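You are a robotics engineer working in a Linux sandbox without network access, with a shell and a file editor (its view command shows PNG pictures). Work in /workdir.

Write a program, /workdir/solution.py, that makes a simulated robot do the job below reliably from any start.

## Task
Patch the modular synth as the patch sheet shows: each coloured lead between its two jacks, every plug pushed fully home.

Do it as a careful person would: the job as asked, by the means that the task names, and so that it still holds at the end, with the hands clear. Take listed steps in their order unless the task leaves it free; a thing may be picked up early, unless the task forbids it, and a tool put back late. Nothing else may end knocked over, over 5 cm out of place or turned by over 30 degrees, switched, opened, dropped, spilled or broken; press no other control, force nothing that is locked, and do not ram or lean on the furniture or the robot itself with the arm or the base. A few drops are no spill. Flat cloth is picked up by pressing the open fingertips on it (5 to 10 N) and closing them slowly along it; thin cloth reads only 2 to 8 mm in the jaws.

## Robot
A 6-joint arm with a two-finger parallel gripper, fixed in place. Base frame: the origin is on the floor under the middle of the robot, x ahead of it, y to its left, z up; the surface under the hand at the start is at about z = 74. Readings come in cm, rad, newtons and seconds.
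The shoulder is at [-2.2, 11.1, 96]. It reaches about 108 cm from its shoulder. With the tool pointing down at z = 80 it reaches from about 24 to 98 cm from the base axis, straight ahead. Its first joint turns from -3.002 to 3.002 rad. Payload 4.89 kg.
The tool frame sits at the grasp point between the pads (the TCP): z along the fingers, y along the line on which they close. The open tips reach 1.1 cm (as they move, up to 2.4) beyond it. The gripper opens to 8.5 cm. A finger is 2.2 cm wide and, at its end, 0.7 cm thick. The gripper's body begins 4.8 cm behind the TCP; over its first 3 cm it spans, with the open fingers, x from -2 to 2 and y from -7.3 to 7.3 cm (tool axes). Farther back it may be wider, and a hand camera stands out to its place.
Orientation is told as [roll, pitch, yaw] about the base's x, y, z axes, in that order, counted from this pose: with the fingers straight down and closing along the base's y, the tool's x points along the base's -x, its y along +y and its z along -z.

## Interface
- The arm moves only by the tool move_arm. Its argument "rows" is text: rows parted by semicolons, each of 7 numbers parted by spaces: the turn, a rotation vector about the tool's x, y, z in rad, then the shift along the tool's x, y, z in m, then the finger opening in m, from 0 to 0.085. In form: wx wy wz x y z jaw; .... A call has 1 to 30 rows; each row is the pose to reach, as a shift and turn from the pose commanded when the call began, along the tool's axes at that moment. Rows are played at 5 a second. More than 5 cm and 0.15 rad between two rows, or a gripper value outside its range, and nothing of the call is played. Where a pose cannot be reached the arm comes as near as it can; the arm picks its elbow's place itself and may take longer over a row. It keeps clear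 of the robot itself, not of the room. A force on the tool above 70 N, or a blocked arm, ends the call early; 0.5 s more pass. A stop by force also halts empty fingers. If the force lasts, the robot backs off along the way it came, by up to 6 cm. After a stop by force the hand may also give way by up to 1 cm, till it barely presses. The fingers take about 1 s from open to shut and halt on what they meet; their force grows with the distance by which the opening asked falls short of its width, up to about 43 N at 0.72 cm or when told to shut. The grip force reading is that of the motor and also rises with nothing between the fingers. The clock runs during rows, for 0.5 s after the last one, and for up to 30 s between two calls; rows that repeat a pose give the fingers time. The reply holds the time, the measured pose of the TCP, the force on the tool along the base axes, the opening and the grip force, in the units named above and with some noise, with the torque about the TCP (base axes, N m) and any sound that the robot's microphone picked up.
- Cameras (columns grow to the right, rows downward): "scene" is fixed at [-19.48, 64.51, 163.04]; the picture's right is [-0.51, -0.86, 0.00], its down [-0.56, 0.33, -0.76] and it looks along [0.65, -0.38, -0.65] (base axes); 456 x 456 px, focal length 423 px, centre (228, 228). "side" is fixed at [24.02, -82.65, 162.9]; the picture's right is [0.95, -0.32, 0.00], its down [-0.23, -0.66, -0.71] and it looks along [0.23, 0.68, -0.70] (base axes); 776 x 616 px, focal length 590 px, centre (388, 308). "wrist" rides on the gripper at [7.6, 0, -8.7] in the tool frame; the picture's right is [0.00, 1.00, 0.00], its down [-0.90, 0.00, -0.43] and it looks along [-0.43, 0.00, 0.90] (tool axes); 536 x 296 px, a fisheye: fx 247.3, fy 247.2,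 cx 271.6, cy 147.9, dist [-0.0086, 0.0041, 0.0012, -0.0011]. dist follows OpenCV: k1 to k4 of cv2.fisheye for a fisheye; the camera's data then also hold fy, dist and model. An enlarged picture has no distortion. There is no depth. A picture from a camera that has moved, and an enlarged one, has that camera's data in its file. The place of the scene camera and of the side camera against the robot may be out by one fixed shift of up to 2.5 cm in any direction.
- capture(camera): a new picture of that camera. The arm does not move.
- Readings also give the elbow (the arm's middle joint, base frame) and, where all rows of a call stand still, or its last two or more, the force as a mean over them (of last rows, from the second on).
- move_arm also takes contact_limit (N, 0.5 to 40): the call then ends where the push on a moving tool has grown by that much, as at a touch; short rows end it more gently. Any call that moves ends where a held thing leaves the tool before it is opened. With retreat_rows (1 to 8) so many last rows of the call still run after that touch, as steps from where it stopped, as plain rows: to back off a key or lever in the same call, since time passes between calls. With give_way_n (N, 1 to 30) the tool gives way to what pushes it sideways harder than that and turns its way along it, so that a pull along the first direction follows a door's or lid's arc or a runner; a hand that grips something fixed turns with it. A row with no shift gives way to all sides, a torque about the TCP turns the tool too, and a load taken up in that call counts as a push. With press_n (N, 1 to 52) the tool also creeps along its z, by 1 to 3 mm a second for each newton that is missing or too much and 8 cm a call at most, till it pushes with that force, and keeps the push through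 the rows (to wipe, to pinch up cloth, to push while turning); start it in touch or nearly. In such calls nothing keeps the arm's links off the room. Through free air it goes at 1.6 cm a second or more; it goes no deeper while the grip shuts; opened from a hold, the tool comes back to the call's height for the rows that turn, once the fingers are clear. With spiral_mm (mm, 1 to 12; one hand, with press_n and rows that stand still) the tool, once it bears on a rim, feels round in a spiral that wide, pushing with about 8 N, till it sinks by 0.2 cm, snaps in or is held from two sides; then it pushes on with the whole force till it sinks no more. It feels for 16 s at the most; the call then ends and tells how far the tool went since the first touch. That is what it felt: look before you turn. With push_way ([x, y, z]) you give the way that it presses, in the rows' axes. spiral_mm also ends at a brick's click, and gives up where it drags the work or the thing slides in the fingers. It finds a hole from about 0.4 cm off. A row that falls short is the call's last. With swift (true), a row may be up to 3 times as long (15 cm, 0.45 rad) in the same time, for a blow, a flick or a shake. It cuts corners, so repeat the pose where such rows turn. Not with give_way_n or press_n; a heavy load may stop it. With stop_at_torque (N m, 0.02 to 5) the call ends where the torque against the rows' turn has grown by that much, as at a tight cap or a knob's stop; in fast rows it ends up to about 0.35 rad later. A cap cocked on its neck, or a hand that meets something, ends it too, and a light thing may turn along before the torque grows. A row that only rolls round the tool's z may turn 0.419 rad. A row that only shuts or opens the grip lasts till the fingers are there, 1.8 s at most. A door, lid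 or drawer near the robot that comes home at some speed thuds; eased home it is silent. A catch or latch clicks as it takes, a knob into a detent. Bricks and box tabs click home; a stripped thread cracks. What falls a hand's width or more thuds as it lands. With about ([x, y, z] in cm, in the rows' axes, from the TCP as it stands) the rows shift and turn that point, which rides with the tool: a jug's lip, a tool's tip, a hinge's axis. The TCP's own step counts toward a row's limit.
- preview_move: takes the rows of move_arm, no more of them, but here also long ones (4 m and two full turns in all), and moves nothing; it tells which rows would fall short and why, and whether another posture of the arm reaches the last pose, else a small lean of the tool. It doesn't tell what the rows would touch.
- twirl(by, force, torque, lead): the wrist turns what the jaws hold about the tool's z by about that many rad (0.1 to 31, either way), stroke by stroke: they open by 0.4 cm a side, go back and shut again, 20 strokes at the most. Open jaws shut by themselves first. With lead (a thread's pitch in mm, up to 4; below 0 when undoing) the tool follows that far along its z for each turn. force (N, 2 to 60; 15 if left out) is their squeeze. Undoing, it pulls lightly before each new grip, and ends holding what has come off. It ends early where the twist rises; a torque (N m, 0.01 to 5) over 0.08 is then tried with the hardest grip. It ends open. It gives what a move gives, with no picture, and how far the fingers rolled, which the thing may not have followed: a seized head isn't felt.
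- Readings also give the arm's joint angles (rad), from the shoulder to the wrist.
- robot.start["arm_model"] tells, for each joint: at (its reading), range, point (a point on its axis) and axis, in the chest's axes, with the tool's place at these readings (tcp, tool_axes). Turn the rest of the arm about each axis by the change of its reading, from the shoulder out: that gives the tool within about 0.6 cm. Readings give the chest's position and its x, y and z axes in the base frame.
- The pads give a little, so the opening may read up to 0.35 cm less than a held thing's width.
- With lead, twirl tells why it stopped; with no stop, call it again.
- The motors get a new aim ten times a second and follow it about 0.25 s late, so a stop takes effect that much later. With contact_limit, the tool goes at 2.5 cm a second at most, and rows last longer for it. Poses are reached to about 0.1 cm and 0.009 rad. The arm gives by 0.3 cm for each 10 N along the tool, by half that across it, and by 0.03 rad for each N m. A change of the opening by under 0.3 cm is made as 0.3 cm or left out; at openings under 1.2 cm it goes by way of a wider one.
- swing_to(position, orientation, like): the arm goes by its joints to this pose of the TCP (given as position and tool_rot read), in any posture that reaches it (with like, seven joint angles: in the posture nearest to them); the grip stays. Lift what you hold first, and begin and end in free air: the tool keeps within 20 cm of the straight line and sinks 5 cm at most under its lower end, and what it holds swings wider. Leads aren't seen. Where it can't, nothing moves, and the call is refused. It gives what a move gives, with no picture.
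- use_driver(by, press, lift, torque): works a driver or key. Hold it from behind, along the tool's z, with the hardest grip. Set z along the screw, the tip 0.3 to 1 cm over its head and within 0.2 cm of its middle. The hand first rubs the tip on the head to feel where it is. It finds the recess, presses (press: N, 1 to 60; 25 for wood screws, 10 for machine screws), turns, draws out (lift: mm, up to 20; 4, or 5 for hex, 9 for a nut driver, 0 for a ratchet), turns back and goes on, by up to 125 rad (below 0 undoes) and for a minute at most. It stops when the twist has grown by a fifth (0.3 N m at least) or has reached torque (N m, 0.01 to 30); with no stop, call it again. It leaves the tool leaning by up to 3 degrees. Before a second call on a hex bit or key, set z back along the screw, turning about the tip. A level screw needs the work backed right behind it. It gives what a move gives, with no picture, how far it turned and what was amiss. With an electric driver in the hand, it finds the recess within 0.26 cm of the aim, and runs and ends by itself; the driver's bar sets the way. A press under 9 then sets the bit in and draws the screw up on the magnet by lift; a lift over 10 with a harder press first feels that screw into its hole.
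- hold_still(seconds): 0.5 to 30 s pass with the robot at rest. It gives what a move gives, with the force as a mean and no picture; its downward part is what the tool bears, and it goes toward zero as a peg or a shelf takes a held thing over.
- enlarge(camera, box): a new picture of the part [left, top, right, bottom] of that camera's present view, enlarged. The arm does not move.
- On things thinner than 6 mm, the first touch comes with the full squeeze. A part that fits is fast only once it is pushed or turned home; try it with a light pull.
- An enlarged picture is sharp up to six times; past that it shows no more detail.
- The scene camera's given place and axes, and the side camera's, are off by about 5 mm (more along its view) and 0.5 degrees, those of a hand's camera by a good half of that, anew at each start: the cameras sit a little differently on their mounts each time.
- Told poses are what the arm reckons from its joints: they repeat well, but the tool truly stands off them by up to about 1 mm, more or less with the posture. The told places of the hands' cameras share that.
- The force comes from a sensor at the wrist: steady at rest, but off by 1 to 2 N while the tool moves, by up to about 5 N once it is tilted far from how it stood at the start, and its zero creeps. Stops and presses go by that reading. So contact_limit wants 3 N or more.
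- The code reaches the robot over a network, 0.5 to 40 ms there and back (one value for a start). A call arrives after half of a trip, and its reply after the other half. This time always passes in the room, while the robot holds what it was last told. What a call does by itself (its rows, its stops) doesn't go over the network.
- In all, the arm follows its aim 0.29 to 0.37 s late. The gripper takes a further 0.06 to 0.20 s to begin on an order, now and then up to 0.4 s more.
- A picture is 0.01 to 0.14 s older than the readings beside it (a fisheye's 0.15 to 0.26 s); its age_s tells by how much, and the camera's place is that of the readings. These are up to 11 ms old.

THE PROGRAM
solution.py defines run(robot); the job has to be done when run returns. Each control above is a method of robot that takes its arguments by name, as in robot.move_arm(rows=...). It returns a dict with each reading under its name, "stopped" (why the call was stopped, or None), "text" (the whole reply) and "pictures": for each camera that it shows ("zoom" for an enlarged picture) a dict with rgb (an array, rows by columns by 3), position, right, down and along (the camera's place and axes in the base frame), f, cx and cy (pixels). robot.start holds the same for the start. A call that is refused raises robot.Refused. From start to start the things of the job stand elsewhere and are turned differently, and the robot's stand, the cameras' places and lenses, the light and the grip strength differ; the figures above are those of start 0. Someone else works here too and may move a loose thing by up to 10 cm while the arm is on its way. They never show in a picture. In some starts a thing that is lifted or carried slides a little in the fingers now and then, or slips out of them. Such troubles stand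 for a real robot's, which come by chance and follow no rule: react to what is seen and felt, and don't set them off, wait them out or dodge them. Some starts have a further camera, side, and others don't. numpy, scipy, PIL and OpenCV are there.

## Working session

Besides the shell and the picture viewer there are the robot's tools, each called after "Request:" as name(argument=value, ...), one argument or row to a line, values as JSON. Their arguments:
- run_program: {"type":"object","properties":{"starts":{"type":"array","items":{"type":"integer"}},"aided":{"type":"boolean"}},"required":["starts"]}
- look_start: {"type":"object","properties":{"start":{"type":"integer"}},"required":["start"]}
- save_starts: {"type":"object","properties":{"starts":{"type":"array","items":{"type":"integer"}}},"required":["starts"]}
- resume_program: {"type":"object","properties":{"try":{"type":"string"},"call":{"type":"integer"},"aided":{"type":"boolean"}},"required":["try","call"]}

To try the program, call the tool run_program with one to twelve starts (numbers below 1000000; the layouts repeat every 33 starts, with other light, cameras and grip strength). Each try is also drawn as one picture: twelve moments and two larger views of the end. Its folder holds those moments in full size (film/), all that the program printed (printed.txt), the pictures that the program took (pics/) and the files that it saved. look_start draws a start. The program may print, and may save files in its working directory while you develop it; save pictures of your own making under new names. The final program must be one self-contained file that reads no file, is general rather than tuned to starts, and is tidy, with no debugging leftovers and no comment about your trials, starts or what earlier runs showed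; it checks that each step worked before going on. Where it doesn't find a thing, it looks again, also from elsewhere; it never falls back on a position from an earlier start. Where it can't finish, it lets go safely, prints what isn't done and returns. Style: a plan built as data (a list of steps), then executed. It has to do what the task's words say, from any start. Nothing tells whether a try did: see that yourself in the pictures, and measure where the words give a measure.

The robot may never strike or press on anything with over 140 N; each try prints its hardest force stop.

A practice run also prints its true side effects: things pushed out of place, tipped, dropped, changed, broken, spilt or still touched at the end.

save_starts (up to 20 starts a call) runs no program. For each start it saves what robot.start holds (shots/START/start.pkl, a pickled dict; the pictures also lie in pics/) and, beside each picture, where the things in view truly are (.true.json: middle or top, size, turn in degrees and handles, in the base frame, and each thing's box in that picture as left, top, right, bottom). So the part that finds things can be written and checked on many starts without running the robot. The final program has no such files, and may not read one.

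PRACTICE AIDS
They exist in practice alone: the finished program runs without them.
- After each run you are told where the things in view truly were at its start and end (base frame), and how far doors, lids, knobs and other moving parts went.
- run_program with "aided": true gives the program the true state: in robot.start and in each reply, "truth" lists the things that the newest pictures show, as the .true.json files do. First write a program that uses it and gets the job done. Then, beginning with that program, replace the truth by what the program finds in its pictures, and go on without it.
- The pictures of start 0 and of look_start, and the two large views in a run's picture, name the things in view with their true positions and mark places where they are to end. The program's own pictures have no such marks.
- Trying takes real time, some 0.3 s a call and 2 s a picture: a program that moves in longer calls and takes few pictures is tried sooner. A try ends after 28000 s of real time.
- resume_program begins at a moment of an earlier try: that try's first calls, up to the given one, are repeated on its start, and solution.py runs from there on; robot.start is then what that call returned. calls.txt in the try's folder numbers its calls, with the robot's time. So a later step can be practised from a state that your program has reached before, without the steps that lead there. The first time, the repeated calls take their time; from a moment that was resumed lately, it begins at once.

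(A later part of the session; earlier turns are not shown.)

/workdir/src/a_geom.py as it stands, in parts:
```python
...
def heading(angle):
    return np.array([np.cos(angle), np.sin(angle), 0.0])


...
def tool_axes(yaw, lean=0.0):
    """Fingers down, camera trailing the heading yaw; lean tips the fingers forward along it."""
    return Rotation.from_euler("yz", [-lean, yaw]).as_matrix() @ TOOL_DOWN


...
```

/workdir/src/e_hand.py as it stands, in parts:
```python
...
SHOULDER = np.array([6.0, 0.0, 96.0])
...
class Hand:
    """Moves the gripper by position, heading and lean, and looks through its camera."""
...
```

```bash
cd /workdir && sed -n 1,340p src/f_job.py
```

```text
FINGERTIP, FINGER_HALF_WIDTH = 2.39, 1.1
GRIP_BEHIND_FACE, GRIP_BELOW_TCP = 1.55, 2.0
APPROACH_JAW, RELEASE_JAW = 2.2, 1.6
HOVER_Z, LOW_HANG_Z, HIGH_HANG_Z = 98.0, 118.0, 127.0
BENCH_SPOTS = (-46, 0, 46)
LANE_LENGTH, EASY_REACH = 24.0, 88.0
HOME_GAP = 0.045
SNAG_FORCE, EASY_PUSH, FIRM_PUSH = 8.0, 8.5, 11.5
TWIST = np.radians(12)
SLANTS = np.radians([0, 5, 10, 12.5, 15, -5, -10, -15, 17.5, 20, 22.5, 25])
STEADY, CROWDED, ATTEMPTS = 4, 100, 6

# Corners of the nearly shut gripper and of its camera, in the tool's axes.
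GRIPPER = np.array([(x, sign * y, z) for sign in (-1, 0, 1) for xs, y, zs in [
    ((-1.3, 1.3), 2.0, (2.4, 0.0)), ((-2.0, 2.0), 4.2, (-2.5,)), ((-2.0, 2.0), 7.0, (-5.0, -9.0)),
    ((-4.5, 4.5), 3.5, (-8.0, -14.0)), ((7.0, 10.5), 2.5, (-6.0, -11.0))] for x in xs for z in zs])

Grasp = namedtuple("Grasp", "position yaw lean")


class Crowded(Trouble):
    """Another lead is in the way, and had better be patched first."""


def square(centre, half):
    return [centre + [a, b, 0] for a in (-half, half) for b in (-half, half)]


def at_height(position, z):
    return np.array([position[0], position[1], z])


def grasp_at(point, yaw, lean, rise, below):
    """The pose that has the point between the pads, with the fingers' lowest corner that far below it."""
    slant = lean - rise
    depth = FINGERTIP - (below - FINGER_HALF_WIDTH * abs(np.sin(slant))) / np.cos(slant)
    return Grasp(point - depth * tool_axes(yaw, lean)[:, 2], yaw, lean)


def plug_grasp(plug, slant):
    return grasp_at(plug.at(-GRIP_BEHIND_FACE), plug.yaw, plug.rise + slant, plug.rise, 0.39)


class Patcher:
    """Finds the synth and the leads, and plugs them in."""

    def __init__(self, robot):
        self.robot, self.hand = robot, Hand(robot)
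        self.panel = self.lettering = None
        self.patches = {}
        self.places = {}
        self.gaps = {}
        self.presses = Counter()
        self.inspected, self.postponed = set(), set()
        self.grip = None

    # Looking

    def rise(self, height=HOVER_Z):
        if self.hand.position[2] < height - 0.5:
            self.hand.go(at_height(self.hand.position, height))

    def look_from(self, pose, points):
        """An enlarged picture of the points from that pose, reached from above with open fingers."""
        self.rise(min(pose[0][2], HOVER_Z))
        self.hand.jaw = OPEN
        self.hand.go(*pose, settle=STEADY)
        return self.hand.zoom(points)

    def look_down(self, target, half, yaw, height, shifts):
        """Enlarged pictures of the target from above, one for each sideways shift of the camera."""
        views = []
        for shift in sorted(shifts, key=lambda shift: -shift @ (self.hand.position - target)):
            eye = at_height(target, max(target[2] + height, 102.0)) + shift - 0.22 * height * heading(yaw)
            views.append(self.look_from((eye - tool_axes(yaw) @ CAMERA_PLACE, yaw, 0.0), square(target, half)))
        return views

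    def find_synth(self):
        hand = self.hand
        views = [View(picture) for name, picture in self.robot.start["pictures"].items() if name != "wrist"]
        self.rise(HIGH_HANG_Z)
        for turn in (None, 0.0, 0.8, -0.8):
            way = bearing(synth_candidates(views)[0].middle) if turn is None else turn
            hand.go(at_height(SHOULDER + 42 * heading(way), HIGH_HANG_Z), way, 0.25)
            picture = hand.look().picture
            views.append(View(picture | {"rgb": picture["rgb"][:int(picture["cy"] + 0.14 * picture["f"])]}))
            for guess in synth_candidates(views, 1 if turn is None else 2):
                for distance, lean in ((36, 0.52), (42, 0.62)):
                    view = self.look_from(hand.aim_camera(guess.middle, distance, guess.yaw, lean),
                                          [guess.point(right, 0, up) for right in (-28, 0, 28) for up in (-6, 6)])
                    panel = find_jack_row(view, guess)
                    keep("row", [view], self)  # dev
                    if panel and self.measure_panel(view, panel):
                        return
        raise Trouble("the synth was not found")

    def measure_panel(self, view, panel):
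        """Fix the jacks' places, and the hand camera's mounting with them, from views all round."""
        hand = self.hand
        sightings = [sight_jacks(view, panel, 0.5)]
        for right, distance, turn, lean in [(-14, 22, 0, 30), (0, 22, 0, 30), (14, 22, 0, 30), (12, 20, -45, 15),
                                            (14, 17, 0, 0), (0, 17, 0, 0), (-14, 17, 0, 0), (-12, 20, 45, 15)]:
            hand.go(*hand.aim_camera(panel.point(right, 0), distance, panel.yaw + np.radians(turn), np.radians(lean)),
                    settle=STEADY)
            view = hand.zoom([panel.point(right + aside, 0, up) for aside in (-8.5, 8.5) for up in (-1, 2)])
            sightings.append(sight_jacks(view, panel, 1.0))
            if len(sightings[-1][1]) < 2 and len(sightings) <= 4:
                return False
            panel, mount, miss = fit_panel(sightings, panel, hand.mount, True)
            hand.mount = mount
        log("panel", panel.middle, np.degrees(panel.yaw), miss * 10, [len(s[1]) for s in sightings])  # dev
        if miss > 0.05 or sum(len(jacks) >= 2 for _, jacks, _ in sightings) < 7:
            hand.mount = np.zeros(6)
            return False
        self.panel = panel
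        hand.cast = colour_cast(View(sightings[0][0], mount), panel)
        log("cast", hand.cast)  # dev
        self.lettering = PanelPrint([View(picture, mount) for picture, _, _ in sightings[1:4]], panel)
        keep("ref", [View(s[0]) for s in sightings[1:4]], self)  # dev
        return True

    def follow_panel(self, views):
        """Bring the panel's pose up to date; tells whether the views showed it."""
        trials = (Panel(self.panel.point(0, out), self.panel.yaw) for out in (0.0, -0.7, 0.7))
        panel = next(filter(None, (self.lettering.follow(views, trial) for trial in trials)), None)
        log("panel moved", panel and self.panel.local(panel.middle)[:2], panel and np.degrees(panel.yaw - self.panel.yaw))  # dev
        self.panel = panel or self.panel
        return panel is not None

    def find_panel_again(self):
        last = self.panel
        for distance, right in ((34, 0), (40, -8), (40, 8)):
            view = self.look_from(self.hand.aim_camera(last.point(right, 0), distance, last.yaw, 0.5),
                                  [last.point(right + aside, 0, up) for aside in (-28, 0, 28) for up in (-6, 6)])
            keep("again", [view], self)  # dev
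            panel = self.lettering.search(view, last)
            if panel:
                self.panel = panel
                return
        raise Trouble("the synth is not where it was")

    def read_sheet(self):
        panel = self.panel
        for right, up, out in ((0, 28, 0), (-10, 26, 0), (10, 26, 0), (0, 24, 10), (-20, 30, 5), (20, 30, 5)):
            for aside in (0, -12, 12):
                view = self.look_from((panel.point(right, out, up), panel.yaw, np.radians(42)),
                                      [panel.point(aside + across, -35, z) for across in (-25, 25) for z in (-5, 20)])
                self.patches = read_patches(view, panel.right) or {}
                if len(self.patches) == len(COLOURS):
                    log(self.patches)  # dev
                    return
                keep("sheet", [view], self)  # dev
        raise Trouble("the patch sheet could not be read")

    def bench_guesses(self, right, out, turn, colours, detailed=False):
        """(score, colour, plug) for what may be loose plugs round that place on the bench, best first."""
        panel = self.panel
        centre, yaw = at_height(panel.point(right, out), BOARD_Z), panel.yaw + turn
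        pose = self.hand.aim_camera(centre + 4 * heading(yaw), 46, yaw, -0.15)
        guesses = []
        for middle, half in [(corner, 14) for corner in square(centre, 12)] if detailed else [(centre, 24)]:
            view = self.look_from(pose, square(middle, half))
            keep("wide", [view], self)  # dev
            guesses += [(score, colour, plug) for colour in colours
                        for score, plug in spot_plugs(view, colour, middle, 2.6 * half, BOARD_Z)
                        if self.on_bench(view, colour, plug) and has_colour([view], plug, colour)]
        return sorted(guesses, key=lambda guess: -guess[0])

    def on_bench(self, view, colour, plug):
        """Whether the view shows the bench at the plug's place, and not the synth or a plug in one of its jacks."""
        right, out, up = self.panel.local(np.linspace(plug.middle, view.position, 80)).T
        hidden = (np.abs(right) < 22.5) & (out > -TOP_DEPTH - 0.5) & (out < 0.3) & (up < JACK_BELOW_TOP)
        for jack in self.patches[colour]:
            if self.gaps.get(jack) is not None:
                hidden |= np.linalg.norm([right - self.panel.offset(jack), out - 1.5, up], axis=0) < 1.8
        return abs(right[0]) < 80 and -30 < out[0] < 21 and not hidden.any()

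    def survey(self):
        """Note roughly where each lead's plugs lie."""
        scores = dict.fromkeys(self.patches, 0.0)
        for detailed, right in [(False, right) for right in BENCH_SPOTS] + [(True, right) for right in BENCH_SPOTS[::-1]]:
            unsure = [colour for colour in scores if scores[colour] < 0.35 or not detailed]
            for score, colour, plug in self.bench_guesses(right, 0, 0.0, unsure, detailed) if unsure else []:
                if score > scores[colour]:
                    scores[colour], self.places[colour] = score, self.panel.local(plug.middle)[:2]
        log("survey", *[(c, scores[c], self.places[c]) for c in self.places])  # dev

    def close_look(self, colour, guess):
        """The plugs of that colour near the guess, and the pair of views that shows them."""
        turn = np.clip(wrist_turn(guess.middle, guess.yaw), -2.6, 2.6)
        yaw = turn - wrist_turn(guess.middle, 0.0)
        across = unit(np.cross(UP, guess.axis))
        views = self.look_down(guess.middle, 7, yaw, 29, [6 * across, -6 * across])
        keep("near" + colour, views, self)  # dev
        plugs = place_plugs(views, colour, guess.middle, 16)
        log(colour, *[(self.panel.local(p.middle), np.degrees([wrap(p.yaw - self.panel.yaw), p.rise]), p.m) for p in plugs])  # dev
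        return plugs, views

    def find_plugs(self, colour, search):
        """Look for a lead's loose plugs where it was last seen, then from other sides, then at the places to search."""
        last = [self.places[colour]] if colour in self.places else []
        looks = [(place, turn, detailed) for places, turn, detailed in [
            (last, 0.0, False), (last, 0.0, True), (search, 0.0, False), (last, 1.2, True), (last, -1.2, True),
            (search, 0.0, True)] for place in places]
        for (right, out), turn, detailed in looks:
            tried = []
            for score, _, guess in self.bench_guesses(np.clip(right, -52, 52), np.clip(out, -6, 6), turn, [colour], detailed):
                if len(tried) < 2 and score > 0.17 and all(np.linalg.norm(guess.middle - other) > 5 for other in tried):
                    tried.append(guess.middle)
                    plugs, views = self.close_look(colour, guess)
                    if plugs:
                        self.places[colour] = self.panel.local(plugs[0].middle)[:2]
                        return plugs, views
        return [], []

    def inspect(self, jack):
        """Measure how far from home the plugs in and around that jack are; None stands for an empty jack."""
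        if jack in self.inspected:
            return
        for again in (False, True):
            middle = np.clip(jack, 1, JACKS - 2)
            views = self.look_down(self.panel.jack(middle, 1.0), 7, self.panel.yaw, 20,
                                   [4 * self.panel.right, -4 * self.panel.right])
            keep("check", views, self)  # dev
            if self.follow_panel(views):
                break
            if again:
                raise Trouble("the panel's lettering does not show")
            self.find_panel_again()
        for colour, ends in self.patches.items():
            for end in ends:
                if abs(end - middle) <= 1:
                    self.gaps[end] = jack_gap(views, colour, self.panel.jack(end), self.panel.inward)
                    self.inspected.add(end)
        log("GAP", jack, *[(j, self.gaps[j]) for j in sorted(self.inspected) if abs(j - middle) <= 1 and self.gaps[j] is not None])  # dev

    # Taking hold

    def possible(self, grasp):
        """Whether the arm reaches the grasp with the gripper clear of the synth and of the plugs in it."""
        axes = tool_axes(grasp.yaw, grasp.lean)
        corners = grasp.position + GRIPPER @ axes.T
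        right, out, _ = self.panel.local(corners).T
        front = np.where(corners[:, 2] < self.panel.middle[2] + 2, 4.5, 0.7)
        hits = (np.abs(right) < 23) & (out > -TOP_DEPTH - 1.5) & (out < front) & (corners[:, 2] < SYNTH_TOP_Z - 0.1)
        hits |= (GRIPPER[:, 2] < 0) & (corners[:, 2] < BOARD_Z + 1.2)
        return (not hits.any() and abs(wrist_turn(grasp.position, grasp.yaw)) < WRIST_RANGE
                and stretch(grasp.position + 0.5 * UP, axes) < LONGEST_STRETCH)

    def crowding(self, grasp, leads, radius):
        """How many points of leads lie where the fingers come down."""
        x, y, z = ((leads - grasp.position) @ tool_axes(grasp.yaw, grasp.lean)).T
        return np.sum((np.abs(x) < FINGER_HALF_WIDTH) & (np.abs(y) > radius + 0.3) & (np.abs(y) < APPROACH_JAW / 2 + 0.8)
                      & (z < FINGERTIP) & (z > -4))

    def choose_plug(self, plugs, views, crowded_too):
        """The plug that is easiest to take, the fingers' slant to it and whether leads lie close by; or None."""
        options = []
        for plug in plugs:
            slants = [slant for slant in SLANTS if self.possible(plug_grasp(plug, slant))]
            if slants:
                grasp = plug_grasp(plug, slants[0])
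                crowding = self.crowding(grasp, lead_points(views, None, plug.middle, 3), BARREL_RADIUS)
                log("option", np.degrees(slants[0]), crowding)  # dev
                if crowded_too or crowding < CROWDED:
                    cost = abs(slants[0]) + crowding / 100 + np.linalg.norm(grasp.position - SHOULDER) / 1000
                    options.append((cost, plug, slants[0], crowding >= CROWDED))
        return min(options, key=lambda option: option[0])[1:] if options else None

    def come_over(self, grasp, height, jaw=APPROACH_JAW):
        """Bring the narrowed fingers straight down to that height over the grasp."""
        self.rise()
        self.hand.jaw = jaw
        self.inspected.clear()
        position, yaw, lean = grasp
        if self.hand.through([(at_height(position, max(HOVER_Z, position[2] + height)), yaw, lean),
                              (position + height * UP, yaw, lean)], step=3.0, settle=STEADY):
            raise Trouble("the hand met something on its way down")

    def feel_down(self, grasp, spare, lift):
        """Lower the fingers to the grasp, or to just above what they meet first; gives how far short they stopped."""
        hand = self.hand
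        position, yaw, lean = grasp
        if hand.go(position + 0.9 * UP, yaw, lean, step=1.0, contact_limit=6):
            raise Trouble("something is under the fingers")
        touched = hand.go(position - spare * UP, yaw, lean, step=0.15, contact_limit=4)
        log("pinch", bool(touched), hand.position - position)  # dev
        short = hand.position[2] - position[2]
        hand.go(position + (short + lift if touched else -spare / 2) * UP, yaw, lean)
        return short

    def take(self, colour, views, plug, slant, crowded):
        """Make sure from close above that the plug still lies there, and take it by its barrel."""
        self.come_over(plug_grasp(plug, slant), 6.0)
        view = self.hand.zoom(square(plug.middle, 3))
        keep("last" + colour, [view], self)  # dev
        here, matches = fit_plug([view], colour, plug)
        if matches[0] < 0.6 or not has_colour([view], here, colour):
            raise Trouble(f"the {colour} plug is no longer where it was seen")
        seen, _ = fit_plug([*views, view], colour, plug)
        log("last look", matches, _, here.middle - plug.middle, seen.middle - plug.middle, np.degrees(seen.rise - plug.rise))  # dev
        if self.feel_down(plug_grasp(seen, slant), 0.3, 0.13) > 0.15 and crowded:
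            raise Crowded(f"a cable beside the {colour} plug is in the fingers' way")
        self.grip_plug(seen)

    def grip_plug(self, plug):
        """Shut the fingers on the plug and note where it sits in the tool's axes."""
        hand = self.hand
        hand.set_jaw(0.0)
        self.grip = Plug((plug.face - hand.position) @ hand.axes * [1, 0, 1], plug.axis @ hand.axes * [1, 0, 1])
        log("width", hand.width, self.grip.face, self.grip.axis)  # dev
        if not self.holds_plug():
            raise Trouble("the fingers did not close on a plug")

    def holds_plug(self):
        return abs(self.hand.width - 2 * BARREL_RADIUS) < 0.15

    def carry(self, goals, **options):
        stopped = self.hand.through(goals, **options)
        if stopped or not self.holds_plug():
            raise Trouble(stopped or "the plug has slipped")

    def rake(self, plug):
        """Draw a plug that lies out of reach nearer, with the fingertips set down beyond it."""
        hand = self.hand
        yaw = -2.8 - wrist_turn(plug.middle, 0.0)
        beyond = 0.5 + (0.9 + abs(np.cos(yaw - plug.yaw))) / max(abs(np.sin(yaw - plug.yaw)), 0.4)
        corner = plug.at(-BARREL_LENGTH) - beyond * heading(yaw) - BARREL_RADIUS * UP
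        for lean in -np.radians(np.arange(0, 55, 2)):
            position = corner - tool_axes(yaw, lean) @ [-FINGER_HALF_WIDTH, 0, FINGERTIP]
            if stretch(position + 3 * UP, tool_axes(yaw, lean)) < LONGEST_STRETCH:
                break
        self.come_over(Grasp(position, yaw, lean), 3.0, 0.6)
        touched = hand.go(position - 0.4 * UP, yaw, lean, step=0.3, contact_limit=4)
        log("rake", np.degrees(lean), touched, hand.position - position)  # dev
        if hand.position[2] < position[2] + 0.5:
            position = at_height(position, hand.position[2] + (0.2 if touched else 0.6))
        else:
```

```bash
cd /workdir && sed -n 340,680p src/f_job.py
```

```text
        else:
            position = hand.position
        distance = np.linalg.norm((corner - SHOULDER)[:2]) - EASY_REACH
        hand.through([(position, yaw, lean), (position + distance * heading(yaw), yaw, lean)], step=1.0, contact_limit=10)
        log("raked", distance, hand.reply["stopped"]); snap("raked", self); give_up(self)  # dev
        hand.go(hand.position - 1.5 * heading(yaw) + 2 * UP, yaw, lean)

    def haul(self, colour, side):
        """Draw a lead by its cable onto the free end of the board, where its plugs can be taken."""
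        hand, panel = self.hand, self.panel
        right, out = self.places[colour]
        centre = at_height(panel.point(right, out), BOARD_Z + 1)
        centre += 7 * unit(at_height(SHOULDER, centre[2]) - centre)
        yaw = bearing(centre - SHOULDER)
        views = self.look_down(centre, 19, yaw, 40, [8 * heading(yaw + turn) for turn in (1.0, -1.0, np.pi)])
        keep("cable" + colour, views, self)  # dev
        leads = lead_points(views, None, centre, 22)
        options = []
        for middle, way in cable_pieces(lead_points(views, colour, centre, 22)):
            for yaw, lean in itertools.product((way, way + np.pi), np.radians([0, 10, 20, 30, 40])):
                grasp = grasp_at(middle, yaw, lean, 0.0, CABLE_RADIUS)
                if panel.local(middle)[1] < 19 and self.possible(grasp):
                    from_plug = np.linalg.norm(panel.local(middle)[:2] - (right, out))
                    cost = 3 * lean + self.crowding(grasp, leads, CABLE_RADIUS) / 10 - min(from_plug, 14) / 14
                    options.append((cost + abs(wrist_turn(middle, yaw)) / 10, grasp))
        if not options:
            raise Trouble(f"the {colour} lead cannot be reached")
        cost, grasp = min(options, key=lambda option: option[0])
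        log("haul", cost, panel.local(grasp.position), np.degrees([wrap(grasp.yaw - panel.yaw), grasp.lean]), len(options))  # dev
        self.come_over(grasp, 5.0)
        self.feel_down(grasp, 0.7, 0.05)
        hand.set_jaw(0.0)
        log("cable width", hand.width)  # dev
        if not 0.1 < hand.width < 1.1:
            raise Trouble("the fingers did not close on the cable")
        start = panel.local(hand.position)
        if abs(start[0]) > 32:
            side = np.sign(start[0])
            path = [(hand.position + 4 * UP, grasp.yaw, grasp.lean)]
        else:
            path = [(at_height(hand.position, HIGH_HANG_Z), grasp.yaw, 0.0),
                    (at_height(panel.point(side * 40, -8), HIGH_HANG_Z), grasp.yaw, 0.0),
                    (at_height(panel.point(side * 40, -8), 105), grasp.yaw, 0.0)]
        rest = at_height(panel.point(side * 31, 10), BOARD_Z + FINGERTIP + 1)
        stopped = hand.through(path + [(rest + 4 * UP, grasp.yaw, 0.0), (rest, grasp.yaw, 0.0)], step=2.0)
        self.places[colour] = (side * 38, 0)
        if stopped:
            raise Trouble(stopped)
        hand.set_jaw(APPROACH_JAW)

    def let_go(self, colour, jack):
        """Lay down beside the synth whatever the fingers hold, and lift the hand clear."""
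        hand, panel = self.hand, self.panel
        holding = hand.jaw == 0 and hand.width > 0.1
        right, out, up = panel.local(hand.position)
        if holding and abs(right) < 23 and out < 6 and abs(up) < 6:
            holding = not hand.nudge(-2.5 * panel.inward, rows=16, contact_limit=6)
        if holding and hand.position[2] > BOARD_Z + 4:
            side = np.sign(right if abs(right) > 23 else panel.offset(jack))
            self.places[colour] = (side * 29, 6)
            rest = at_height(panel.point(*self.places[colour]), BOARD_Z + FINGERTIP)
            height = panel.middle[2] + 9
            hand.through([(at_height(hand.position, max(height, hand.position[2] - 10)), hand.yaw, hand.lean),
                          (at_height(rest, height), panel.yaw, 0.0), (rest + 3 * UP, panel.yaw, 0.0)],
                         contact_limit=SNAG_FORCE)
            hand.go(at_height(hand.position, rest[2]), step=0.5, contact_limit=5)
        if hand.jaw < RELEASE_JAW:
            hand.set_jaw(RELEASE_JAW)
        self.rise()

    # Carrying and plugging

    def jack_pose(self, jack, out, up=0.0):
        """The hand's pose that has the held plug level, with its face that far out from the jack."""
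        lean = np.arcsin(self.grip.axis[2])
        return self.panel.jack(jack, out) + up * UP - tool_axes(self.panel.yaw, lean) @ self.grip.face, self.panel.yaw, lean

    def lay_out(self, colour, jack, attempt):
        """Lift the whole lead clear, then trail its free plug along the bench beside the synth on the way to the jack."""
        hand, panel = self.hand, self.panel
        side = np.sign(panel.offset(jack))
        right, out, _ = panel.local(hand.position)
        height = LOW_HANG_Z if side * right > 30 else HIGH_HANG_Z
        yaw = panel.yaw + side * np.pi / 4
        tangled = attempt > 0 or abs(right) < 30
        far, lane = panel.offset(jack) + side * LANE_LENGTH, (2.0, -1.0, 4.0)[attempt % 3]

        def over(right, out, z):
            return at_height(panel.point(right, out), z)

        self.carry([(hand.position + 6 * UP, hand.yaw, hand.lean),
                    (over(np.clip(right, -42, 42), np.clip(out, 0, 6), height), hand.yaw, 0.0)],
                   contact_limit=SNAG_FORCE if tangled else None)
        self.carry([(over(far, lane, height), yaw, 0.0)], step=3.0)
        self.places[colour] = (far, 6)
        self.carry([(over(far, lane, 114), yaw, 0.0), (over(far - side * 14, lane + 2, 104), yaw, 0.0),
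                    self.jack_pose(jack, 3.0, 7.0)], step=2.0)

    def bring(self, jack):
        """Carry a lead's second plug low over the row to its jack."""
        hand = self.hand
        pose = self.jack_pose(jack, 3.0, 7.0)
        clear = at_height(hand.position + 3 * unit(pose[0] - hand.position), max(pose[0][2], hand.position[2] + 3))
        self.carry([(hand.position + 3 * UP, hand.yaw, hand.lean), (clear, hand.yaw, hand.lean), pose],
                   contact_limit=SNAG_FORCE)

    def check_grip(self, colour):
        """See how the plug has shifted in the fingers."""
        hand, before = self.hand, self.grip
        view = hand.zoom([hand.position + hand.axes @ (before.at(along) + [0, aside, 0])
                          for along in (-5.2, 1.8) for aside in (-2, 2)])
        keep("held" + colour, [view], self)  # dev
        ends = plug_ends(view, colour, Plug(hand.position + hand.axes @ before.face, hand.axes @ before.axis))
        if ends is None:
            raise Trouble(f"the {colour} plug does not show between the fingers")
        eye = (view.position - hand.position) @ hand.axes
        rays = [unit((end - view.position) @ hand.axes) for end in ends if end is not None]

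        def moved(x):
            axis = Rotation.from_rotvec([0, x[2], 0]).apply(before.axis)
            return Plug(before.at(-GRIP_BEHIND_FACE) + [x[0], 0, x[1]] + GRIP_BEHIND_FACE * axis, axis)

        def misses(x):
            plug = moved(x)
            marks = plug.face - BARREL_RADIUS * np.cross(plug.axis, [0, -1, 0]), plug.at(-BARREL_LENGTH - SLEEVE_LENGTH - 0.04)
            return [np.cross(mark - eye, ray)[1] / 0.03 for mark, ray in zip(marks, rays)] + list(x / [0.15, 0.08, 0.04])

        change = least_squares(misses, np.zeros(3)).x
        log("slip", change[:2], np.degrees(change[2]), len(rays))  # dev
        self.grip = moved(change)
        if np.linalg.norm(change[:2]) > 0.8 or self.grip.face[0] > -FINGER_HALF_WIDTH + 0.4:
            raise Trouble(f"the {colour} plug has slid too far in the fingers")

    def push(self, zero, step, twisting=False):
        """One step into the jack, yielding to side loads; gives the gap left and the force against it."""
        hand, panel = self.hand, self.panel
        aside, _, lift = panel.local(panel.middle + hand.force - zero)
        shift = 0.008 * aside * panel.right + 0.014 * lift * UP + step * panel.inward
        stopped = hand.twist(shift, self.grip.face, TWIST) if twisting else hand.nudge(shift)
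        if stopped or not self.holds_plug():
            raise Trouble(stopped or "the plug has slipped")
        gap = panel.local(hand.position + hand.axes @ self.grip.face)[1]
        trace(gap, panel.local(panel.middle + hand.force - zero))  # dev
        return gap, (zero - hand.force) @ panel.inward

    def insert(self, colour, jack):
        """From above the jack: find the hole with the pin, then press the plug home."""
        hand = self.hand
        right = self.panel.offset(jack)
        view = hand.zoom([self.panel.point(np.clip(right + aside, -22, 22), 0, up) for aside in (-14, 14) for up in (0, 3)])
        keep("pre", [view], self)  # dev
        if not self.follow_panel([view]):
            self.carry([self.jack_pose(jack, 6.0, 11.0)])
            if not self.follow_panel([hand.zoom([self.panel.point(right + aside, 0, 2) for aside in (-16, 16)])]):
                raise Trouble("the panel is not where it was")
            self.carry([self.jack_pose(jack, 3.0, 7.0)])
        self.check_grip(colour)
        self.carry([self.jack_pose(jack, 2.6, 3.0), self.jack_pose(jack, 2.3)], step=1.0, contact_limit=7)
        for up in (0.0, -0.22, 0.22, -0.45, 0.45):
            self.carry([self.jack_pose(jack, 2.0, up)], step=0.5)
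            zero = hand.force
            gap, force = self.push(zero, 0.5)
            while gap > 0.65 and force < 7:
                gap, force = self.push(zero, 0.25)
            log("enter", up, traced())  # dev
            if gap < 0.95:
                hand.nudge(-0.02 * force * self.panel.inward)
                self.gaps[jack] = gap + 0.015 * force
                self.press(jack)
                return
            hand.nudge(-0.8 * self.panel.inward, rows=2)
        raise Trouble(f"the pin did not find jack {jack + 1}")

    def grip_in_jack(self, jack):
        """Take a fresh, square hold of the plug that sticks in the jack."""
        hand = self.hand
        plug = Plug(self.panel.jack(jack, max(self.gaps[jack], 0.0)), self.panel.inward)
        grasp = Grasp(plug.at(-GRIP_BEHIND_FACE - 0.1) + (GRIP_BELOW_TCP - 0.1) * UP, self.panel.yaw, 0.0)
        if hand.jaw > 0:
            self.come_over(grasp, 4.0)
        hand.set_jaw(RELEASE_JAW)
        if hand.go(*grasp, step=1.0, turn=0.06, contact_limit=7):
            raise Trouble("something is under the fingers")
        zero = hand.force
        self.grip_plug(plug)
        return zero

    def press(self, jack):
        """Push the plug up against the panel, twisting it to and fro, as a bare push would shove the synth."""
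        hand, panel = self.hand, self.panel
        zero = self.grip_in_jack(jack)
        self.presses[jack] += 1
        gap, force = self.push(zero, 0.25)
        for _ in range(12):
            ahead = np.clip(gap + 0.05, 0.1, 0.25)
            gap, force = self.push(zero, np.clip(ahead + 0.025 * (EASY_PUSH - force), 0.05, 0.3), twisting=True)
            if gap < -0.17 or force > FIRM_PUSH + 20 * max(gap - 0.12, 0):
                break
        log("press", jack, traced())  # dev
        hand.nudge(-0.02 * force * panel.inward)
        hand.set_jaw(RELEASE_JAW)
        hand.go(hand.position + 5 * UP - 0.3 * panel.inward, step=2.0)

    def unplug(self, jack):
        """Twist the plug out of the jack and lift it above the row."""
        self.inspect(jack)
        if self.gaps[jack] is None:
            raise Trouble(f"jack {jack + 1} is empty again")
        zero = self.grip_in_jack(jack)
        gap, force = self.push(zero, -0.2)
        for _ in range(16):
            gap, force = self.push(zero, -np.clip(0.2 + 0.025 * (EASY_PUSH + force), 0.05, 0.35), twisting=True)
            if gap > PIN_LENGTH + 0.2 or force < -1.5 * FIRM_PUSH:
                break
        log("unplug", jack, traced())  # dev
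        if gap < PIN_LENGTH or force < -5:
            raise Trouble(f"the plug sticks in jack {jack + 1}")
        self.gaps[jack] = None
        self.carry([self.jack_pose(jack, 3.0), self.jack_pose(jack, 3.0, 3.0)], step=1.0, contact_limit=SNAG_FORCE)

    def fetch(self, colour, jack, mate, attempt):
        """Get a plug of the lead into the jack, or the lead into a better place for that."""
        half_done = self.gaps.get(mate) is not None
        search = [(self.panel.offset(mate), 6)] if half_done else [(right, 0) for right in BENCH_SPOTS]
        plugs, views = self.find_plugs(colour, search)
        choice = self.choose_plug(plugs, views, crowded_too=attempt % 2 == 0)
        nearest = min(plugs, key=lambda plug: np.linalg.norm(plug.middle - SHOULDER), default=None)
        if choice:
            self.take(colour, views, *choice)
            if half_done:
                self.bring(jack)
            else:
                self.lay_out(colour, jack, attempt)
            self.insert(colour, jack)
        elif nearest and np.linalg.norm((nearest.middle - SHOULDER)[:2]) > EASY_REACH + 2:
            self.rake(nearest)
        elif half_done:
            self.unplug(mate)
            self.lay_out(colour, mate, attempt + 1)
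            self.insert(colour, mate)
        elif colour in self.places:
            self.haul(colour, np.sign(self.panel.offset(jack)))
        else:
            raise Trouble(f"the {colour} lead was not found")

    def is_home(self, jack):
        """Whether the plug sits flush; after repeated presses a hairline is put down to the measurement."""
        gap = self.gaps.get(jack)
        return gap is not None and gap <= HOME_GAP * (2 if self.presses[jack] > 2 else 1)

    def connect(self, colour, jack, mate):
        """See to it that the jack holds a plug of that colour, fully home."""
        if self.gaps.get(jack) is not None:
            self.inspect(jack)
        for attempt in range(ATTEMPTS):
            if self.is_home(jack):
                return
            try:
                if self.gaps.get(jack) is None:
                    self.fetch(colour, jack, mate, attempt)
                else:
                    self.press(jack)
            except Trouble as trouble:
                print(f"{colour} lead, jack {jack + 1}: {trouble}")
                log("TROUBLE", colour, jack, trouble); snap("trouble", self); give_up(self)  # dev
                half_done = self.gaps.get(mate) is not None
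                self.let_go(colour, mate if half_done else jack)
                if isinstance(trouble, Crowded) and half_done and jack not in self.postponed:
                    self.postponed.add(jack)
                    raise
            self.inspect(jack)
        if not self.is_home(jack):
            raise Trouble("no plug is home in it")

    def withdraw(self):
        self.rise(LOW_HANG_Z)
        self.hand.set_jaw(OPEN)


Step = namedtuple("Step", "name action arguments")


def lead_order(patcher):
    """(colour, outer jack, inner jack) for each lead, so that those which lie in the others' way come first."""
    def ends(colour):
        return sorted(patcher.patches[colour], key=lambda jack: -abs(patcher.panel.offset(jack)))

    def rank(colour):
        side = np.sign(patcher.panel.offset(ends(colour)[0]))
        others = [patcher.places[other] for other in waiting if other != colour and other in patcher.places]
        right, out = patcher.places.get(colour, (50, 0))
        in_front = abs(right) < 46 and out > 5
        return sum(20 < side * a < 46 and b > 5 for a, b in others), not in_front, -abs(right) if in_front else abs(right)

    waiting, order = list(patcher.patches), []
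    while waiting:
        colour = min(waiting, key=rank)
        waiting.remove(colour)
        order.append((colour, *ends(colour)))
    return order


def patching_plan(patcher):
    return [Step(f"{colour} plug home in jack {jack + 1} from the left", patcher.connect, (colour, jack, mate))
            for colour, outer, inner in lead_order(patcher) for jack, mate in ((outer, inner), (inner, outer))]


def execute(plan, patcher, stop_at_failure=False):
    """Carry out the steps; gives those that did not work out. A crowded step waits until the next lead is in."""
    waiting, failed = list(plan), []
    while waiting and not (failed and stop_at_failure):
        step = waiting.pop(0)
        try:
            step.action(*step.arguments)
        except Crowded:
            waiting.insert(2, step)
        except (Trouble, patcher.robot.Refused) as trouble:
            print(f"{step.name}: {trouble}")
            log("FAILED", step.name, trouble)  # dev
            failed.append(step)
    return failed + waiting


def run(robot):
    patcher = Patcher(robot)
    preparation = [Step("find the synth", patcher.find_synth, ()), Step("read the patch sheet", patcher.read_sheet, ()),
                   Step("look over the leads", patcher.survey, ())]
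    undone = execute(preparation, patcher, stop_at_failure=True)
    if not undone:
        plan = patching_plan(patcher)
        execute(plan, patcher)
        for _ in range(3):
            patcher.inspected.clear()
            undone = execute(sorted(plan, key=lambda step: step.arguments[1]), patcher)
            if all(step.arguments[1] in patcher.inspected for step in plan):
                break
        final(patcher)  # dev
    undone += execute([Step("lift the hand clear", patcher.withdraw, ())], patcher)
    print("Not done: " + "; ".join(step.name for step in undone) if undone else "All plugs are home.")
```

```bash
cd /workdir && ls runs | tail -14; ls runs/024_start111; cat runs/024_start111/printed.txt | head; head -5 runs/024_start111/calls.txt; cat resume.py; cat mk.sh; cat src/c_plug.py | head -120
```

```text
022_start82
023_start82
024_start105
024_start108
024_start111
024_start113
024_start114
024_start116
024_start119
024_start121
024_start122
024_start125
024_start82
024_start91
calls.txt
film
film.png
kept.pkl
log.txt
pics
printed.txt
solution.py
All plugs are home.
1 1.9 s move_arm
2 6.0 s move_arm
3 6.0 s capture
4 9.2 s move_arm
5 9.2 s enlarge
# python3 resume.py RUN KEPTINDEX bodyfile : builds solution.py that restores the state and runs the body
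exec(open('dev.py').read())
import base64,zlib,os
run_,i=sys.argv[1],int(sys.argv[2]); cache=f'mine/state_{run_}_{i}.pkl'
if not os.path.exists(cache):
    K=kept(run_); r=[k for k in K if k['name']=='ref'][-1]; k=K[i]
    s=int(run_.split('start')[1]); f=sorted(glob.glob(f'runs/{run_}/pics/*_wrist.json'))[0]; lens=json.load(open(f))
    sc=glob.glob(f'runs/{run_}/pics/000_scene.json') or glob.glob(f'shots/{s}/pics/*scene.json'); sc=json.load(open(sc[0]))
    st=dict(panel=(k['panel'][0].tolist(),float(k['panel'][1])),mount=k['mount'].tolist(),image=PanelPrint(r['V'],r['P']).image.astype(np.float16).tolist(),lens=lens,scene=sc,
      gaps={a:(None if b is None else float(b)) for a,b in k.get('gaps',{}).items()},places={a:[float(x) for x in b] for a,b in k.get('places',{}).items()},jaw=k.get('jaw',8.5),grip=k['grip'] and [g.tolist() for g in k['grip']])
    pickle.dump(st,open(cache,'wb'))
st=pickle.load(open(cache,'rb'))
code=''.join(open(f).read() for f in sorted(glob.glob('src/*.py')))+open('devlog.py').read()
code+=f'''
import base64,zlib
STATE=pickle.loads(zlib.decompress(base64.b64decode({base64.b64encode(zlib.compress(pickle.dumps(st)))!r})))
def _run(robot):
    st=STATE; robot.start=dict(robot.start); robot.start['pictures']=dict(wrist=robot.capture(camera='wrist')['pictures']['wrist'],scene=robot.capture(camera='scene')['pictures']['scene'])
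    job=Patcher(robot); hand=job.hand; job.panel=Panel(*st['panel']); hand.mount=np.array(st['mount']); hand.jaw=st['jaw']
    hand.lean=np.arcsin(np.clip(-hand.axes[2,0],-1,1))
    job.lettering=PanelPrint.__new__(PanelPrint); job.lettering.image=np.array(st['image'],np.float32); job.gaps=st['gaps']; job.places=st['places']; job.grip=st['grip'] and Plug(*st['grip'])
    job.patches={{'blue': [0, 3], 'yellow': [1, 10], 'green': [2, 8], 'red': [5, 7], 'orange': [9, 12], 'purple': [11, 13], 'pink': [14, 15]}}
    body(job,hand)
'''+open(sys.argv[3]).read()
open('solution.py','w').write(code)
cat src/*.py devlog.py > solution.py


# Colours as red, green and blue against the strongest of the three.
COLOURS = {
    "blue": (0.35, 0.59, 1.0), "yellow": (1.0, 0.87, 0.2), "green": (0.48, 1.0, 0.48), "red": (1.0, 0.27, 0.23),
    "orange": (1.0, 0.58, 0.19), "purple": (0.78, 0.45, 1.0), "pink": (1.0, 0.62, 0.74),
}
BENCH_COLOURS = [(1.0, 0.85, 0.64), (1.0, 0.9, 0.72), (1.0, 0.96, 0.86), (0.97, 1.0, 0.93), (0.88, 0.95, 1.0)]
SHADED_WOOD = (1.0, 0.8, 0.53)
COLOUR_STEP = 3
EDGE_SOFT = 15
CONTRASTS = np.array([[1.5, 0.0, 0.15], [-1.5, 1.0, 0.15], [0.0, -1.0, 0.15]])

# A plug along its axis, counted from the barrel's front face: pin, barrel, then a tapering sleeve.
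PIN_LENGTH, BARREL_LENGTH, BARREL_RADIUS = 1.4, 2.6, 0.475
SLEEVE_LENGTH, SLEEVE_RADII, CABLE_RADIUS = 1.1, (0.39, 0.27), 0.2


class Plug:
    """The middle of the barrel's front face and the way the pin points."""

    def __init__(self, face, axis):
        self.face, self.axis = np.array(face, float), unit(axis)
        self.yaw, self.rise = bearing(self.axis), np.arcsin(self.axis[2])
        self.middle = self.at(-BARREL_LENGTH / 2)

    def at(self, along):
        return self.face + np.multiply.outer(along, self.axis)


@functools.cache
def colour_tables():
    """For each lead colour, a table over RGB: 1 where a pixel looks like it in any light, 0 where it doesn't."""
    size = 255 // COLOUR_STEP + 1

    def distances(tints, darkest, brightest, sheen=0.0):
        shades = np.ones((size,) * 3, bool)
        light = np.arange(darkest, brightest)[:, None]
        for tint in np.array(tints):
            for white in np.linspace(0, sheen, 16):
                rgb = light * (tint + white * np.clip(light / 200, 1, 2) * (1 - tint))
                shades[tuple((np.minimum(rgb, 253) // COLOUR_STEP).astype(int).T)] = False
        return COLOUR_STEP * ndimage.distance_transform_edt(shades).astype(np.float32)

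    def nearer(own, other):
        tolerance = 10 + 0.2 * COLOUR_STEP * np.indices(own.shape).max(0)
        margin = np.clip(0.5 + (other - own) / (other + own + 6), 0, 1)
        return (margin * np.clip(2 - 1.5 * own / tolerance, 0, 1)).astype(np.float32)

    away = {name: distances([tint], 35, 450 if name == "pink" else 330, 0.17) for name, tint in COLOURS.items()}
    bench = np.minimum(distances(BENCH_COLOURS, 0, 340), distances([SHADED_WOOD], 0, 230))
    tables = {name: nearer(own, np.min([bench] + [away[rival] for rival in away if rival != name], 0))
              for name, own in away.items()}
    return tables | {None: nearer(np.min(list(away.values()), 0), bench)}


def colour_map(view, colour=None):
    """How much each pixel looks like the lead of that colour (or like any lead), blurred rim included."""
    shades = tuple(np.moveaxis(cv2.GaussianBlur(view.rgb, (0, 0), 0.6) // COLOUR_STEP, -1, 0))
    tables = colour_tables()
    return np.minimum(tables[None][shades], cv2.dilate(tables[colour][shades], np.ones((3, 3), np.uint8)))


def plan_view(view, colour, points):
    """At a grid of points: how much they look like the colour, and the sharp edges there as double-angle vectors."""
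    evidence, seen = view.sample(points, colour_map(view, colour))
    tints = view.sample(points, cv2.GaussianBlur(view.rgb, (0, 0), 0.6))[0] @ CONTRASTS
    sharp = cv2.GaussianBlur(tints, (0, 0), 0.5) - cv2.GaussianBlur(tints, (0, 0), 2.0)
    down, across = np.gradient(sharp, axis=(0, 1))
    edges = ((across + 1j * down) ** 2).sum(-1)
    edges /= np.abs(edges) + EDGE_SOFT
    return np.dstack([evidence, edges.real, edges.imag]).astype(np.float32) * seen[..., None]


def spot_plugs(view, colour, centre, size, height):
    """(score, plug) for each plug of that colour lying level at about that height, best first."""
    step = 0.08
    points = grid([centre[0] - size / 2, centre[1] - size / 2, height], [1, 0, 0], [0, 1, 0], size, size, step)
    plan = plan_view(view, colour, points)
    share, around = cv2.blur(plan[..., 0], (13, 13)), cv2.blur(plan[..., 0], (41, 41))
    cells = np.argwhere((share > 0.15) & (around < 0.65))[:, ::-1]
    if len(cells) == 0:
        return []
    cells = cells[np.argsort(-share[cells[:, 1], cells[:, 0]])[:20000]].astype(np.float32)

    def read(alongs, asides, yaw):
        """The mean of the colour, and of the edges that run along the heading, at those places on a plug."""
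        places = np.add.outer(alongs, 1j * np.array(asides)).ravel() * np.exp(1j * yaw) / step
        probes = cells[:, None] + np.column_stack([places.real, places.imag]).astype(np.float32)
        level, *edge = cv2.reduce(cv2.remap(plan, probes, None, cv2.INTER_LINEAR), 1, cv2.REDUCE_AVG)[:, 0].T
        return level, -edge[0] * np.cos(2 * yaw) - edge[1] * np.sin(2 * yaw)

    yaws = np.radians(np.arange(0, 360, 5))
    barrel, pin = np.linspace(-1.0, 1.0, 5), [1.7, 2.0, 2.3]
    scores = []
    for yaw in yaws:
        edges = [read(barrel, [BARREL_RADIUS], yaw)[1], read(barrel, [-BARREL_RADIUS], yaw)[1],
                 read([-1.7, -1.9, -2.1], [-0.33, 0.33], yaw)[1], read(pin, [-0.16, 0.16], yaw)[1],
                 -read([1.3, 1.4], [-0.3, 0.3], yaw)[1]]
        shape = 0.7 * np.mean(edges, 0) + 0.3 * np.min(edges[:2], 0)
        flanks = [read(barrel, [aside], yaw)[0] for aside in (-0.3, 0.3)]
        neck = read([-1.6, -2.0, -2.4, -2.8], [0], yaw)[0]
        outside = np.max([read(np.subtract(pin, 0.1), [-0.3, 0, 0.3], yaw)[0],
                          *[read(np.linspace(-2.4, 1, 5), [aside], yaw)[0] for aside in (-0.72, 0.72)]], 0)
        tinted = np.clip(np.minimum(np.mean(flanks, 0), 0.25 + 2 * neck) - outside, 0, 1)
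        solid = np.clip(np.min([*flanks, neck], 0) - outside, 0, 1)
        scores.append(0.7 * shape * np.sqrt(tinted) + 0.3 * solid)
    best, best_yaw = np.max(scores, 0), yaws[np.argmax(scores, 0)]
    places, found = points[0, 0] + step * np.pad(cells, ((0, 0), (0, 1))), []
    while best.max() > 0.1 and len(found) < 6:
        index = best.argmax()
        axis = heading(best_yaw[index])
        found.append((best[index], Plug(places[index] + axis * BARREL_LENGTH / 2, axis)))
        best[np.linalg.norm(places - places[index], axis=1) < 0.9] = 0
    return found


def outline(plug, eye):
    """Points on the plug's outline as seen from the eye, and the outward direction at each."""
    sight = unit(plug.middle - eye)
```

```bash
cd /workdir && cut -c1-170 runs/024_start111/log.txt | grep -n "^#" | awk '{printf "%s %s %s %s | ", $2,$3,$4,$6} END {print ""}' | fold -w 200
```

```text
0 row 9.20 5 | 1 ref 30.70 21 | 2 wide 39.10 26 | 3 wide 54.00 28 | 4 wide 67.20 30 | 5 wide 77.30 32 | 6 nearpink 85.20 36 | 7 lastpink 90.80 39 | 8 pre 114.00 47 | 9 heldpink 114.00 48 | 10 check 16
4.30 73 | 11 wide 170.00 76 | 12 nearpink 178.10 80 | 13 lastpink 183.90 83 | 14 pre 211.80 89 | 15 heldpink 211.80 90 | 16 check 257.80 114 | 17 wide 264.30 117 | 18 nearpurple 271.70 121 | 19 lastpu
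rple 277.60 124 | 20 pre 302.70 132 | 21 heldpurple 302.70 133 | 22 check 345.30 157 | 23 wide 350.80 160 | 24 nearpurple 357.30 164 | 25 lastpurple 362.60 167 | 26 pre 387.60 173 | 27 heldpurple 387.
60 174 | 28 check 450.90 202 | 29 wide 455.90 205 | 30 nearred 463.20 209 | 31 lastred 469.80 212 | 32 pre 512.30 220 | 33 heldred 512.30 221 | 34 check 554.40 245 | 35 wide 558.80 248 | 36 nearred 56
6.60 252 | 37 lastred 572.00 255 | 38 pre 599.50 261 | 39 heldred 599.50 262 | 40 check 662.80 297 | 41 wide 670.50 300 | 42 nearyellow 676.60 304 | 43 lastyellow 682.70 307 | 44 pre 708.30 315 | 45 h
eldyellow 708.30 316 | 46 check 758.80 341 | 47 wide 764.20 344 | 48 nearyellow 771.80 348 | 49 lastyellow 777.20 351 | 50 pre 807.20 357 | 51 heldyellow 807.20 358 | 52 check 849.70 382 | 53 wide 855
.80 385 | 54 neargreen 861.00 389 | 55 lastgreen 866.50 392 | 56 pre 886.50 400 | 57 heldgreen 886.50 401 | 58 check 942.60 428 | 59 wide 948.50 431 | 60 neargreen 955.30 435 | 61 lastgreen 960.70 438
 | 62 pre 990.00 444 | 63 heldgreen 990.00 445 | 64 check 1037.20 470 | 65 wide 1043.90 473 | 66 nearorange 1049.90 477 | 67 lastorange 1057.90 480 | 68 pre 1077.60 488 | 69 heldorange 1077.60 489 | 7
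0 check 1122.80 513 | 71 wide 1127.70 516 | 72 nearorange 1135.40 520 | 73 nearorange 1144.30 524 | 74 wide 1155.10 528 | 75 wide 1158.20 530 | 76 wide 1161.30 532 | 77 wide 1163.60 534 | 78 nearorang
e 1170.00 538 | 79 lastorange 1175.50 541 | 80 pre 1202.50 547 | 81 heldorange 1202.50 548 | 82 check 1248.50 572 | 83 wide 1255.20 575 | 84 nearblue 1260.80 579 | 85 lastblue 1266.90 582 | 86 pre 128
6.40 590 | 87 heldblue 1286.40 591 | 88 check 1328.00 614 | 89 wide 1333.60 617 | 90 nearblue 1340.20 621 | 91 lastblue 1345.50 624 | 92 pre 1372.80 630 | 93 heldblue 1372.80 631 | 94 check 1420.30 65
6 | 95 check 1424.70 660 | 96 check 1430.20 664 | 97 check 1434.70 668 | 98 check 1438.80 672 | 99 check 1443.00 676 | 100 check 1447.50 680 | 101 check 1452.00 684 | 102 check 1456.70 688 | 103 end 1
461.40 691 | 
```

```bash
cd /workdir && cat src/a_geom.py src/e_hand.py > solution.py && cat >> solution.py <<'EOF'

def log(*a): print(*a)
def run(robot):
    hand = Hand(robot)
    print(hand.position, robot.start["joint angles"] if "joint angles" in robot.start else robot.start.keys())
    print(robot.start["arm_model"])
    def preview(poses):
        rows = []
        for position, yaw, lean in poses:
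            w = Rotation.from_matrix(hand.axes.T @ tool_axes(yaw, lean)).as_rotvec()
            rows.append(" ".join(f"{v:.5f}" for v in (*w, *((position - hand.position) @ hand.axes / 100), 0.085)))
        return robot.preview_move(rows="; ".join(rows))
    import re
    for z, lean in ((127, 0.25), (127, 0.0), (118, 0.0), (102, 0.0), (98, 0.5), (80, 0.0)):
        for b in (-40, 0, 30, 50, 70, 90, 110):
            w = np.radians(b)
            poses = [(np.array([*(SHOULDER + r * heading(w))[:2], z]), w, lean) for r in range(62, 22, -3)]
            r = preview(poses)
            print(z, lean, b, r["text"][:330].replace("\n", " "))
EOF
```

```text
(no output)
```

Request:
run_program(
  starts=[119],
)

```text
start 119: the program ran to its end; ended at 1 s after 42 calls; force stops 0; side effects: none; picture: runs/025_start119/film.png
truly, at the start (base frame, cm): blue synth lead middle [10.5, 85.8, 74.2]; blue synth plug middle [14.0, 95.7, 74.5], turned 103.0 degrees; blue synth plug middle [17.6, 93.5, 74.5], turned 59.0 degrees; yellow synth lead middle [74.7, 21.6, 75.1]; yellow synth plug middle [80.4, 30.4, 75.4], turned 1.0 degrees; yellow synth plug middle [83.4, 27.4, 75.4], turned -32.0 degrees; green synth lead middle [18.7, 77.5, 75.1]; green synth plug middle [24.6, 86.2, 75.4], turned 126.0 degrees; green synth plug middle [27.5, 83.3, 75.4], turned -13.0 degrees; red synth lead middle [38.7, 37.3, 75.1]; red synth plug middle [30.0, 43.2, 75.4], turned -153.0 degrees; red synth plug middle [32.9, 46.1, 75.4], turned -148.0 degrees; orange synth lead middle [81.3, -3.6, 74.2]; orange synth plug middle [87.0, 5.3, 74.5], turned -3.0 degrees; orange synth plug middle [90.0, 2.4, 74.5], turned -32.0 degrees; purple synth lead middle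 [16.4, 59.7, 75.1]
truly, at the end (base frame, cm): blue synth lead middle [10.5, 85.8, 74.2]; blue synth plug middle [14.0, 95.7, 74.5], turned 103.0 degrees; blue synth plug middle [17.6, 93.5, 74.5], turned 59.0 degrees; yellow synth lead middle [74.7, 21.6, 75.1]; yellow synth plug middle [80.4, 30.4, 75.4], turned 1.0 degrees; yellow synth plug middle [83.4, 27.4, 75.4], turned -32.0 degrees; green synth lead middle [18.7, 77.5, 75.1]; green synth plug middle [24.6, 86.2, 75.4], turned 126.0 degrees; green synth plug middle [27.5, 83.3, 75.4], turned -13.0 degrees; red synth lead middle [38.7, 37.3, 75.1]; red synth plug middle [30.0, 43.2, 75.4], turned -153.0 degrees; red synth plug middle [32.9, 46.1, 75.4], turned -148.0 degrees; orange synth lead middle [81.3, -3.6, 74.2]; orange synth plug middle [87.0, 5.3, 74.5], turned -3.0 degrees; orange synth plug middle [90.0, 2.4, 74.5], turned -32.0 degrees; purple synth lead middle [16.4, 59.7, 75.1]
se from here; it does with the tool turned by [-0.244, 0.0, -0.087] rad about the base axes)
98 0.5 70 would fall short: row 8, 9, 10, 11, 12, 13, 14 (row 8: the arm would meet the robot's body; short by 2.3 cm and 0.0 rad; no clear posture reaches the last pose from here; it does with the tool turned by [-0.227, -0.087, -0.087] rad about the base axes)
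98 0.5 90 would fall short: row 8, 9, 10, 11, 12, 13, 14 (row 8: the arm would meet the robot's body; short by 2.9 cm and 0.0 rad; no clear posture reaches the last pose from here; it does with the tool turned by [-0.192, 0.157, 0.087] rad about the base axes)
98 0.5 110 would fall short: row 7, 8, 9, 10, 11, 12, 13, 14 (row 7: the arm would meet the robot's body; short by 3.3 cm and 0.0 rad; no clear posture reaches the last pose from here)
80 0.0 -40 would fall short: row 13, 14 (row 13: the arm would meet the robot's body; short by 0.4 cm and 0.0 rad; no clear posture reaches the last pose from here; it does with the tool turned by [-0.017, 0.262, 0.0] rad about the base axes)
80 0.0 0 would fall short: row 13, 14 (row 13: the arm would meet the robot's body; short by 0.4 cm and 0.0 rad; no clear posture reaches the last pose from here; it does with the tool turned by [-0.192, 0.192, 0.0] rad about the base axes)
80 0.0 30 would fall short: row 13, 14 (row 13: the arm would meet the robot's body; short by 0.4 cm and 0.0 rad; no clear posture reaches the last pose from here; it does with the tool turned by [-0.244, 0.07, 0.0] rad about the base axes)
80 0.0 50 would fall short: row 13, 14 (row 13: the arm would meet the robot's body; short by 0.4 cm and 0.0 rad; no clear posture reaches the last pose from here; it does with the tool turned by [-0.262, -0.017, 0.0] rad about the base axes)
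80 0.0 70 would fall short: row 13, 14 (row 13: the arm would meet the robot's body; short by 0.4 cm and 0.0 rad; no clear posture reaches the last pose from here; it does with the tool turned by [-0.244, -0.105, 0.0] rad about the base axes)
80 0.0 90 would fall short: row 13, 14 (row 13: the arm would meet the robot's body; short by 0.4 cm and 0.0 rad; no clear posture reaches the last pose from here; it does with the tool turned by [-0.192, -0.192, 0.0] rad about the base axes)
80 0.0 110 would fall short: row 13, 14 (row 13: the arm would meet the robot's body; short by 0.5 cm and 0.0 rad; no clear posture reaches the last pose from here; it does with the tool turned by [-0.105, -0.244, 0.0] rad about the base axes)
```

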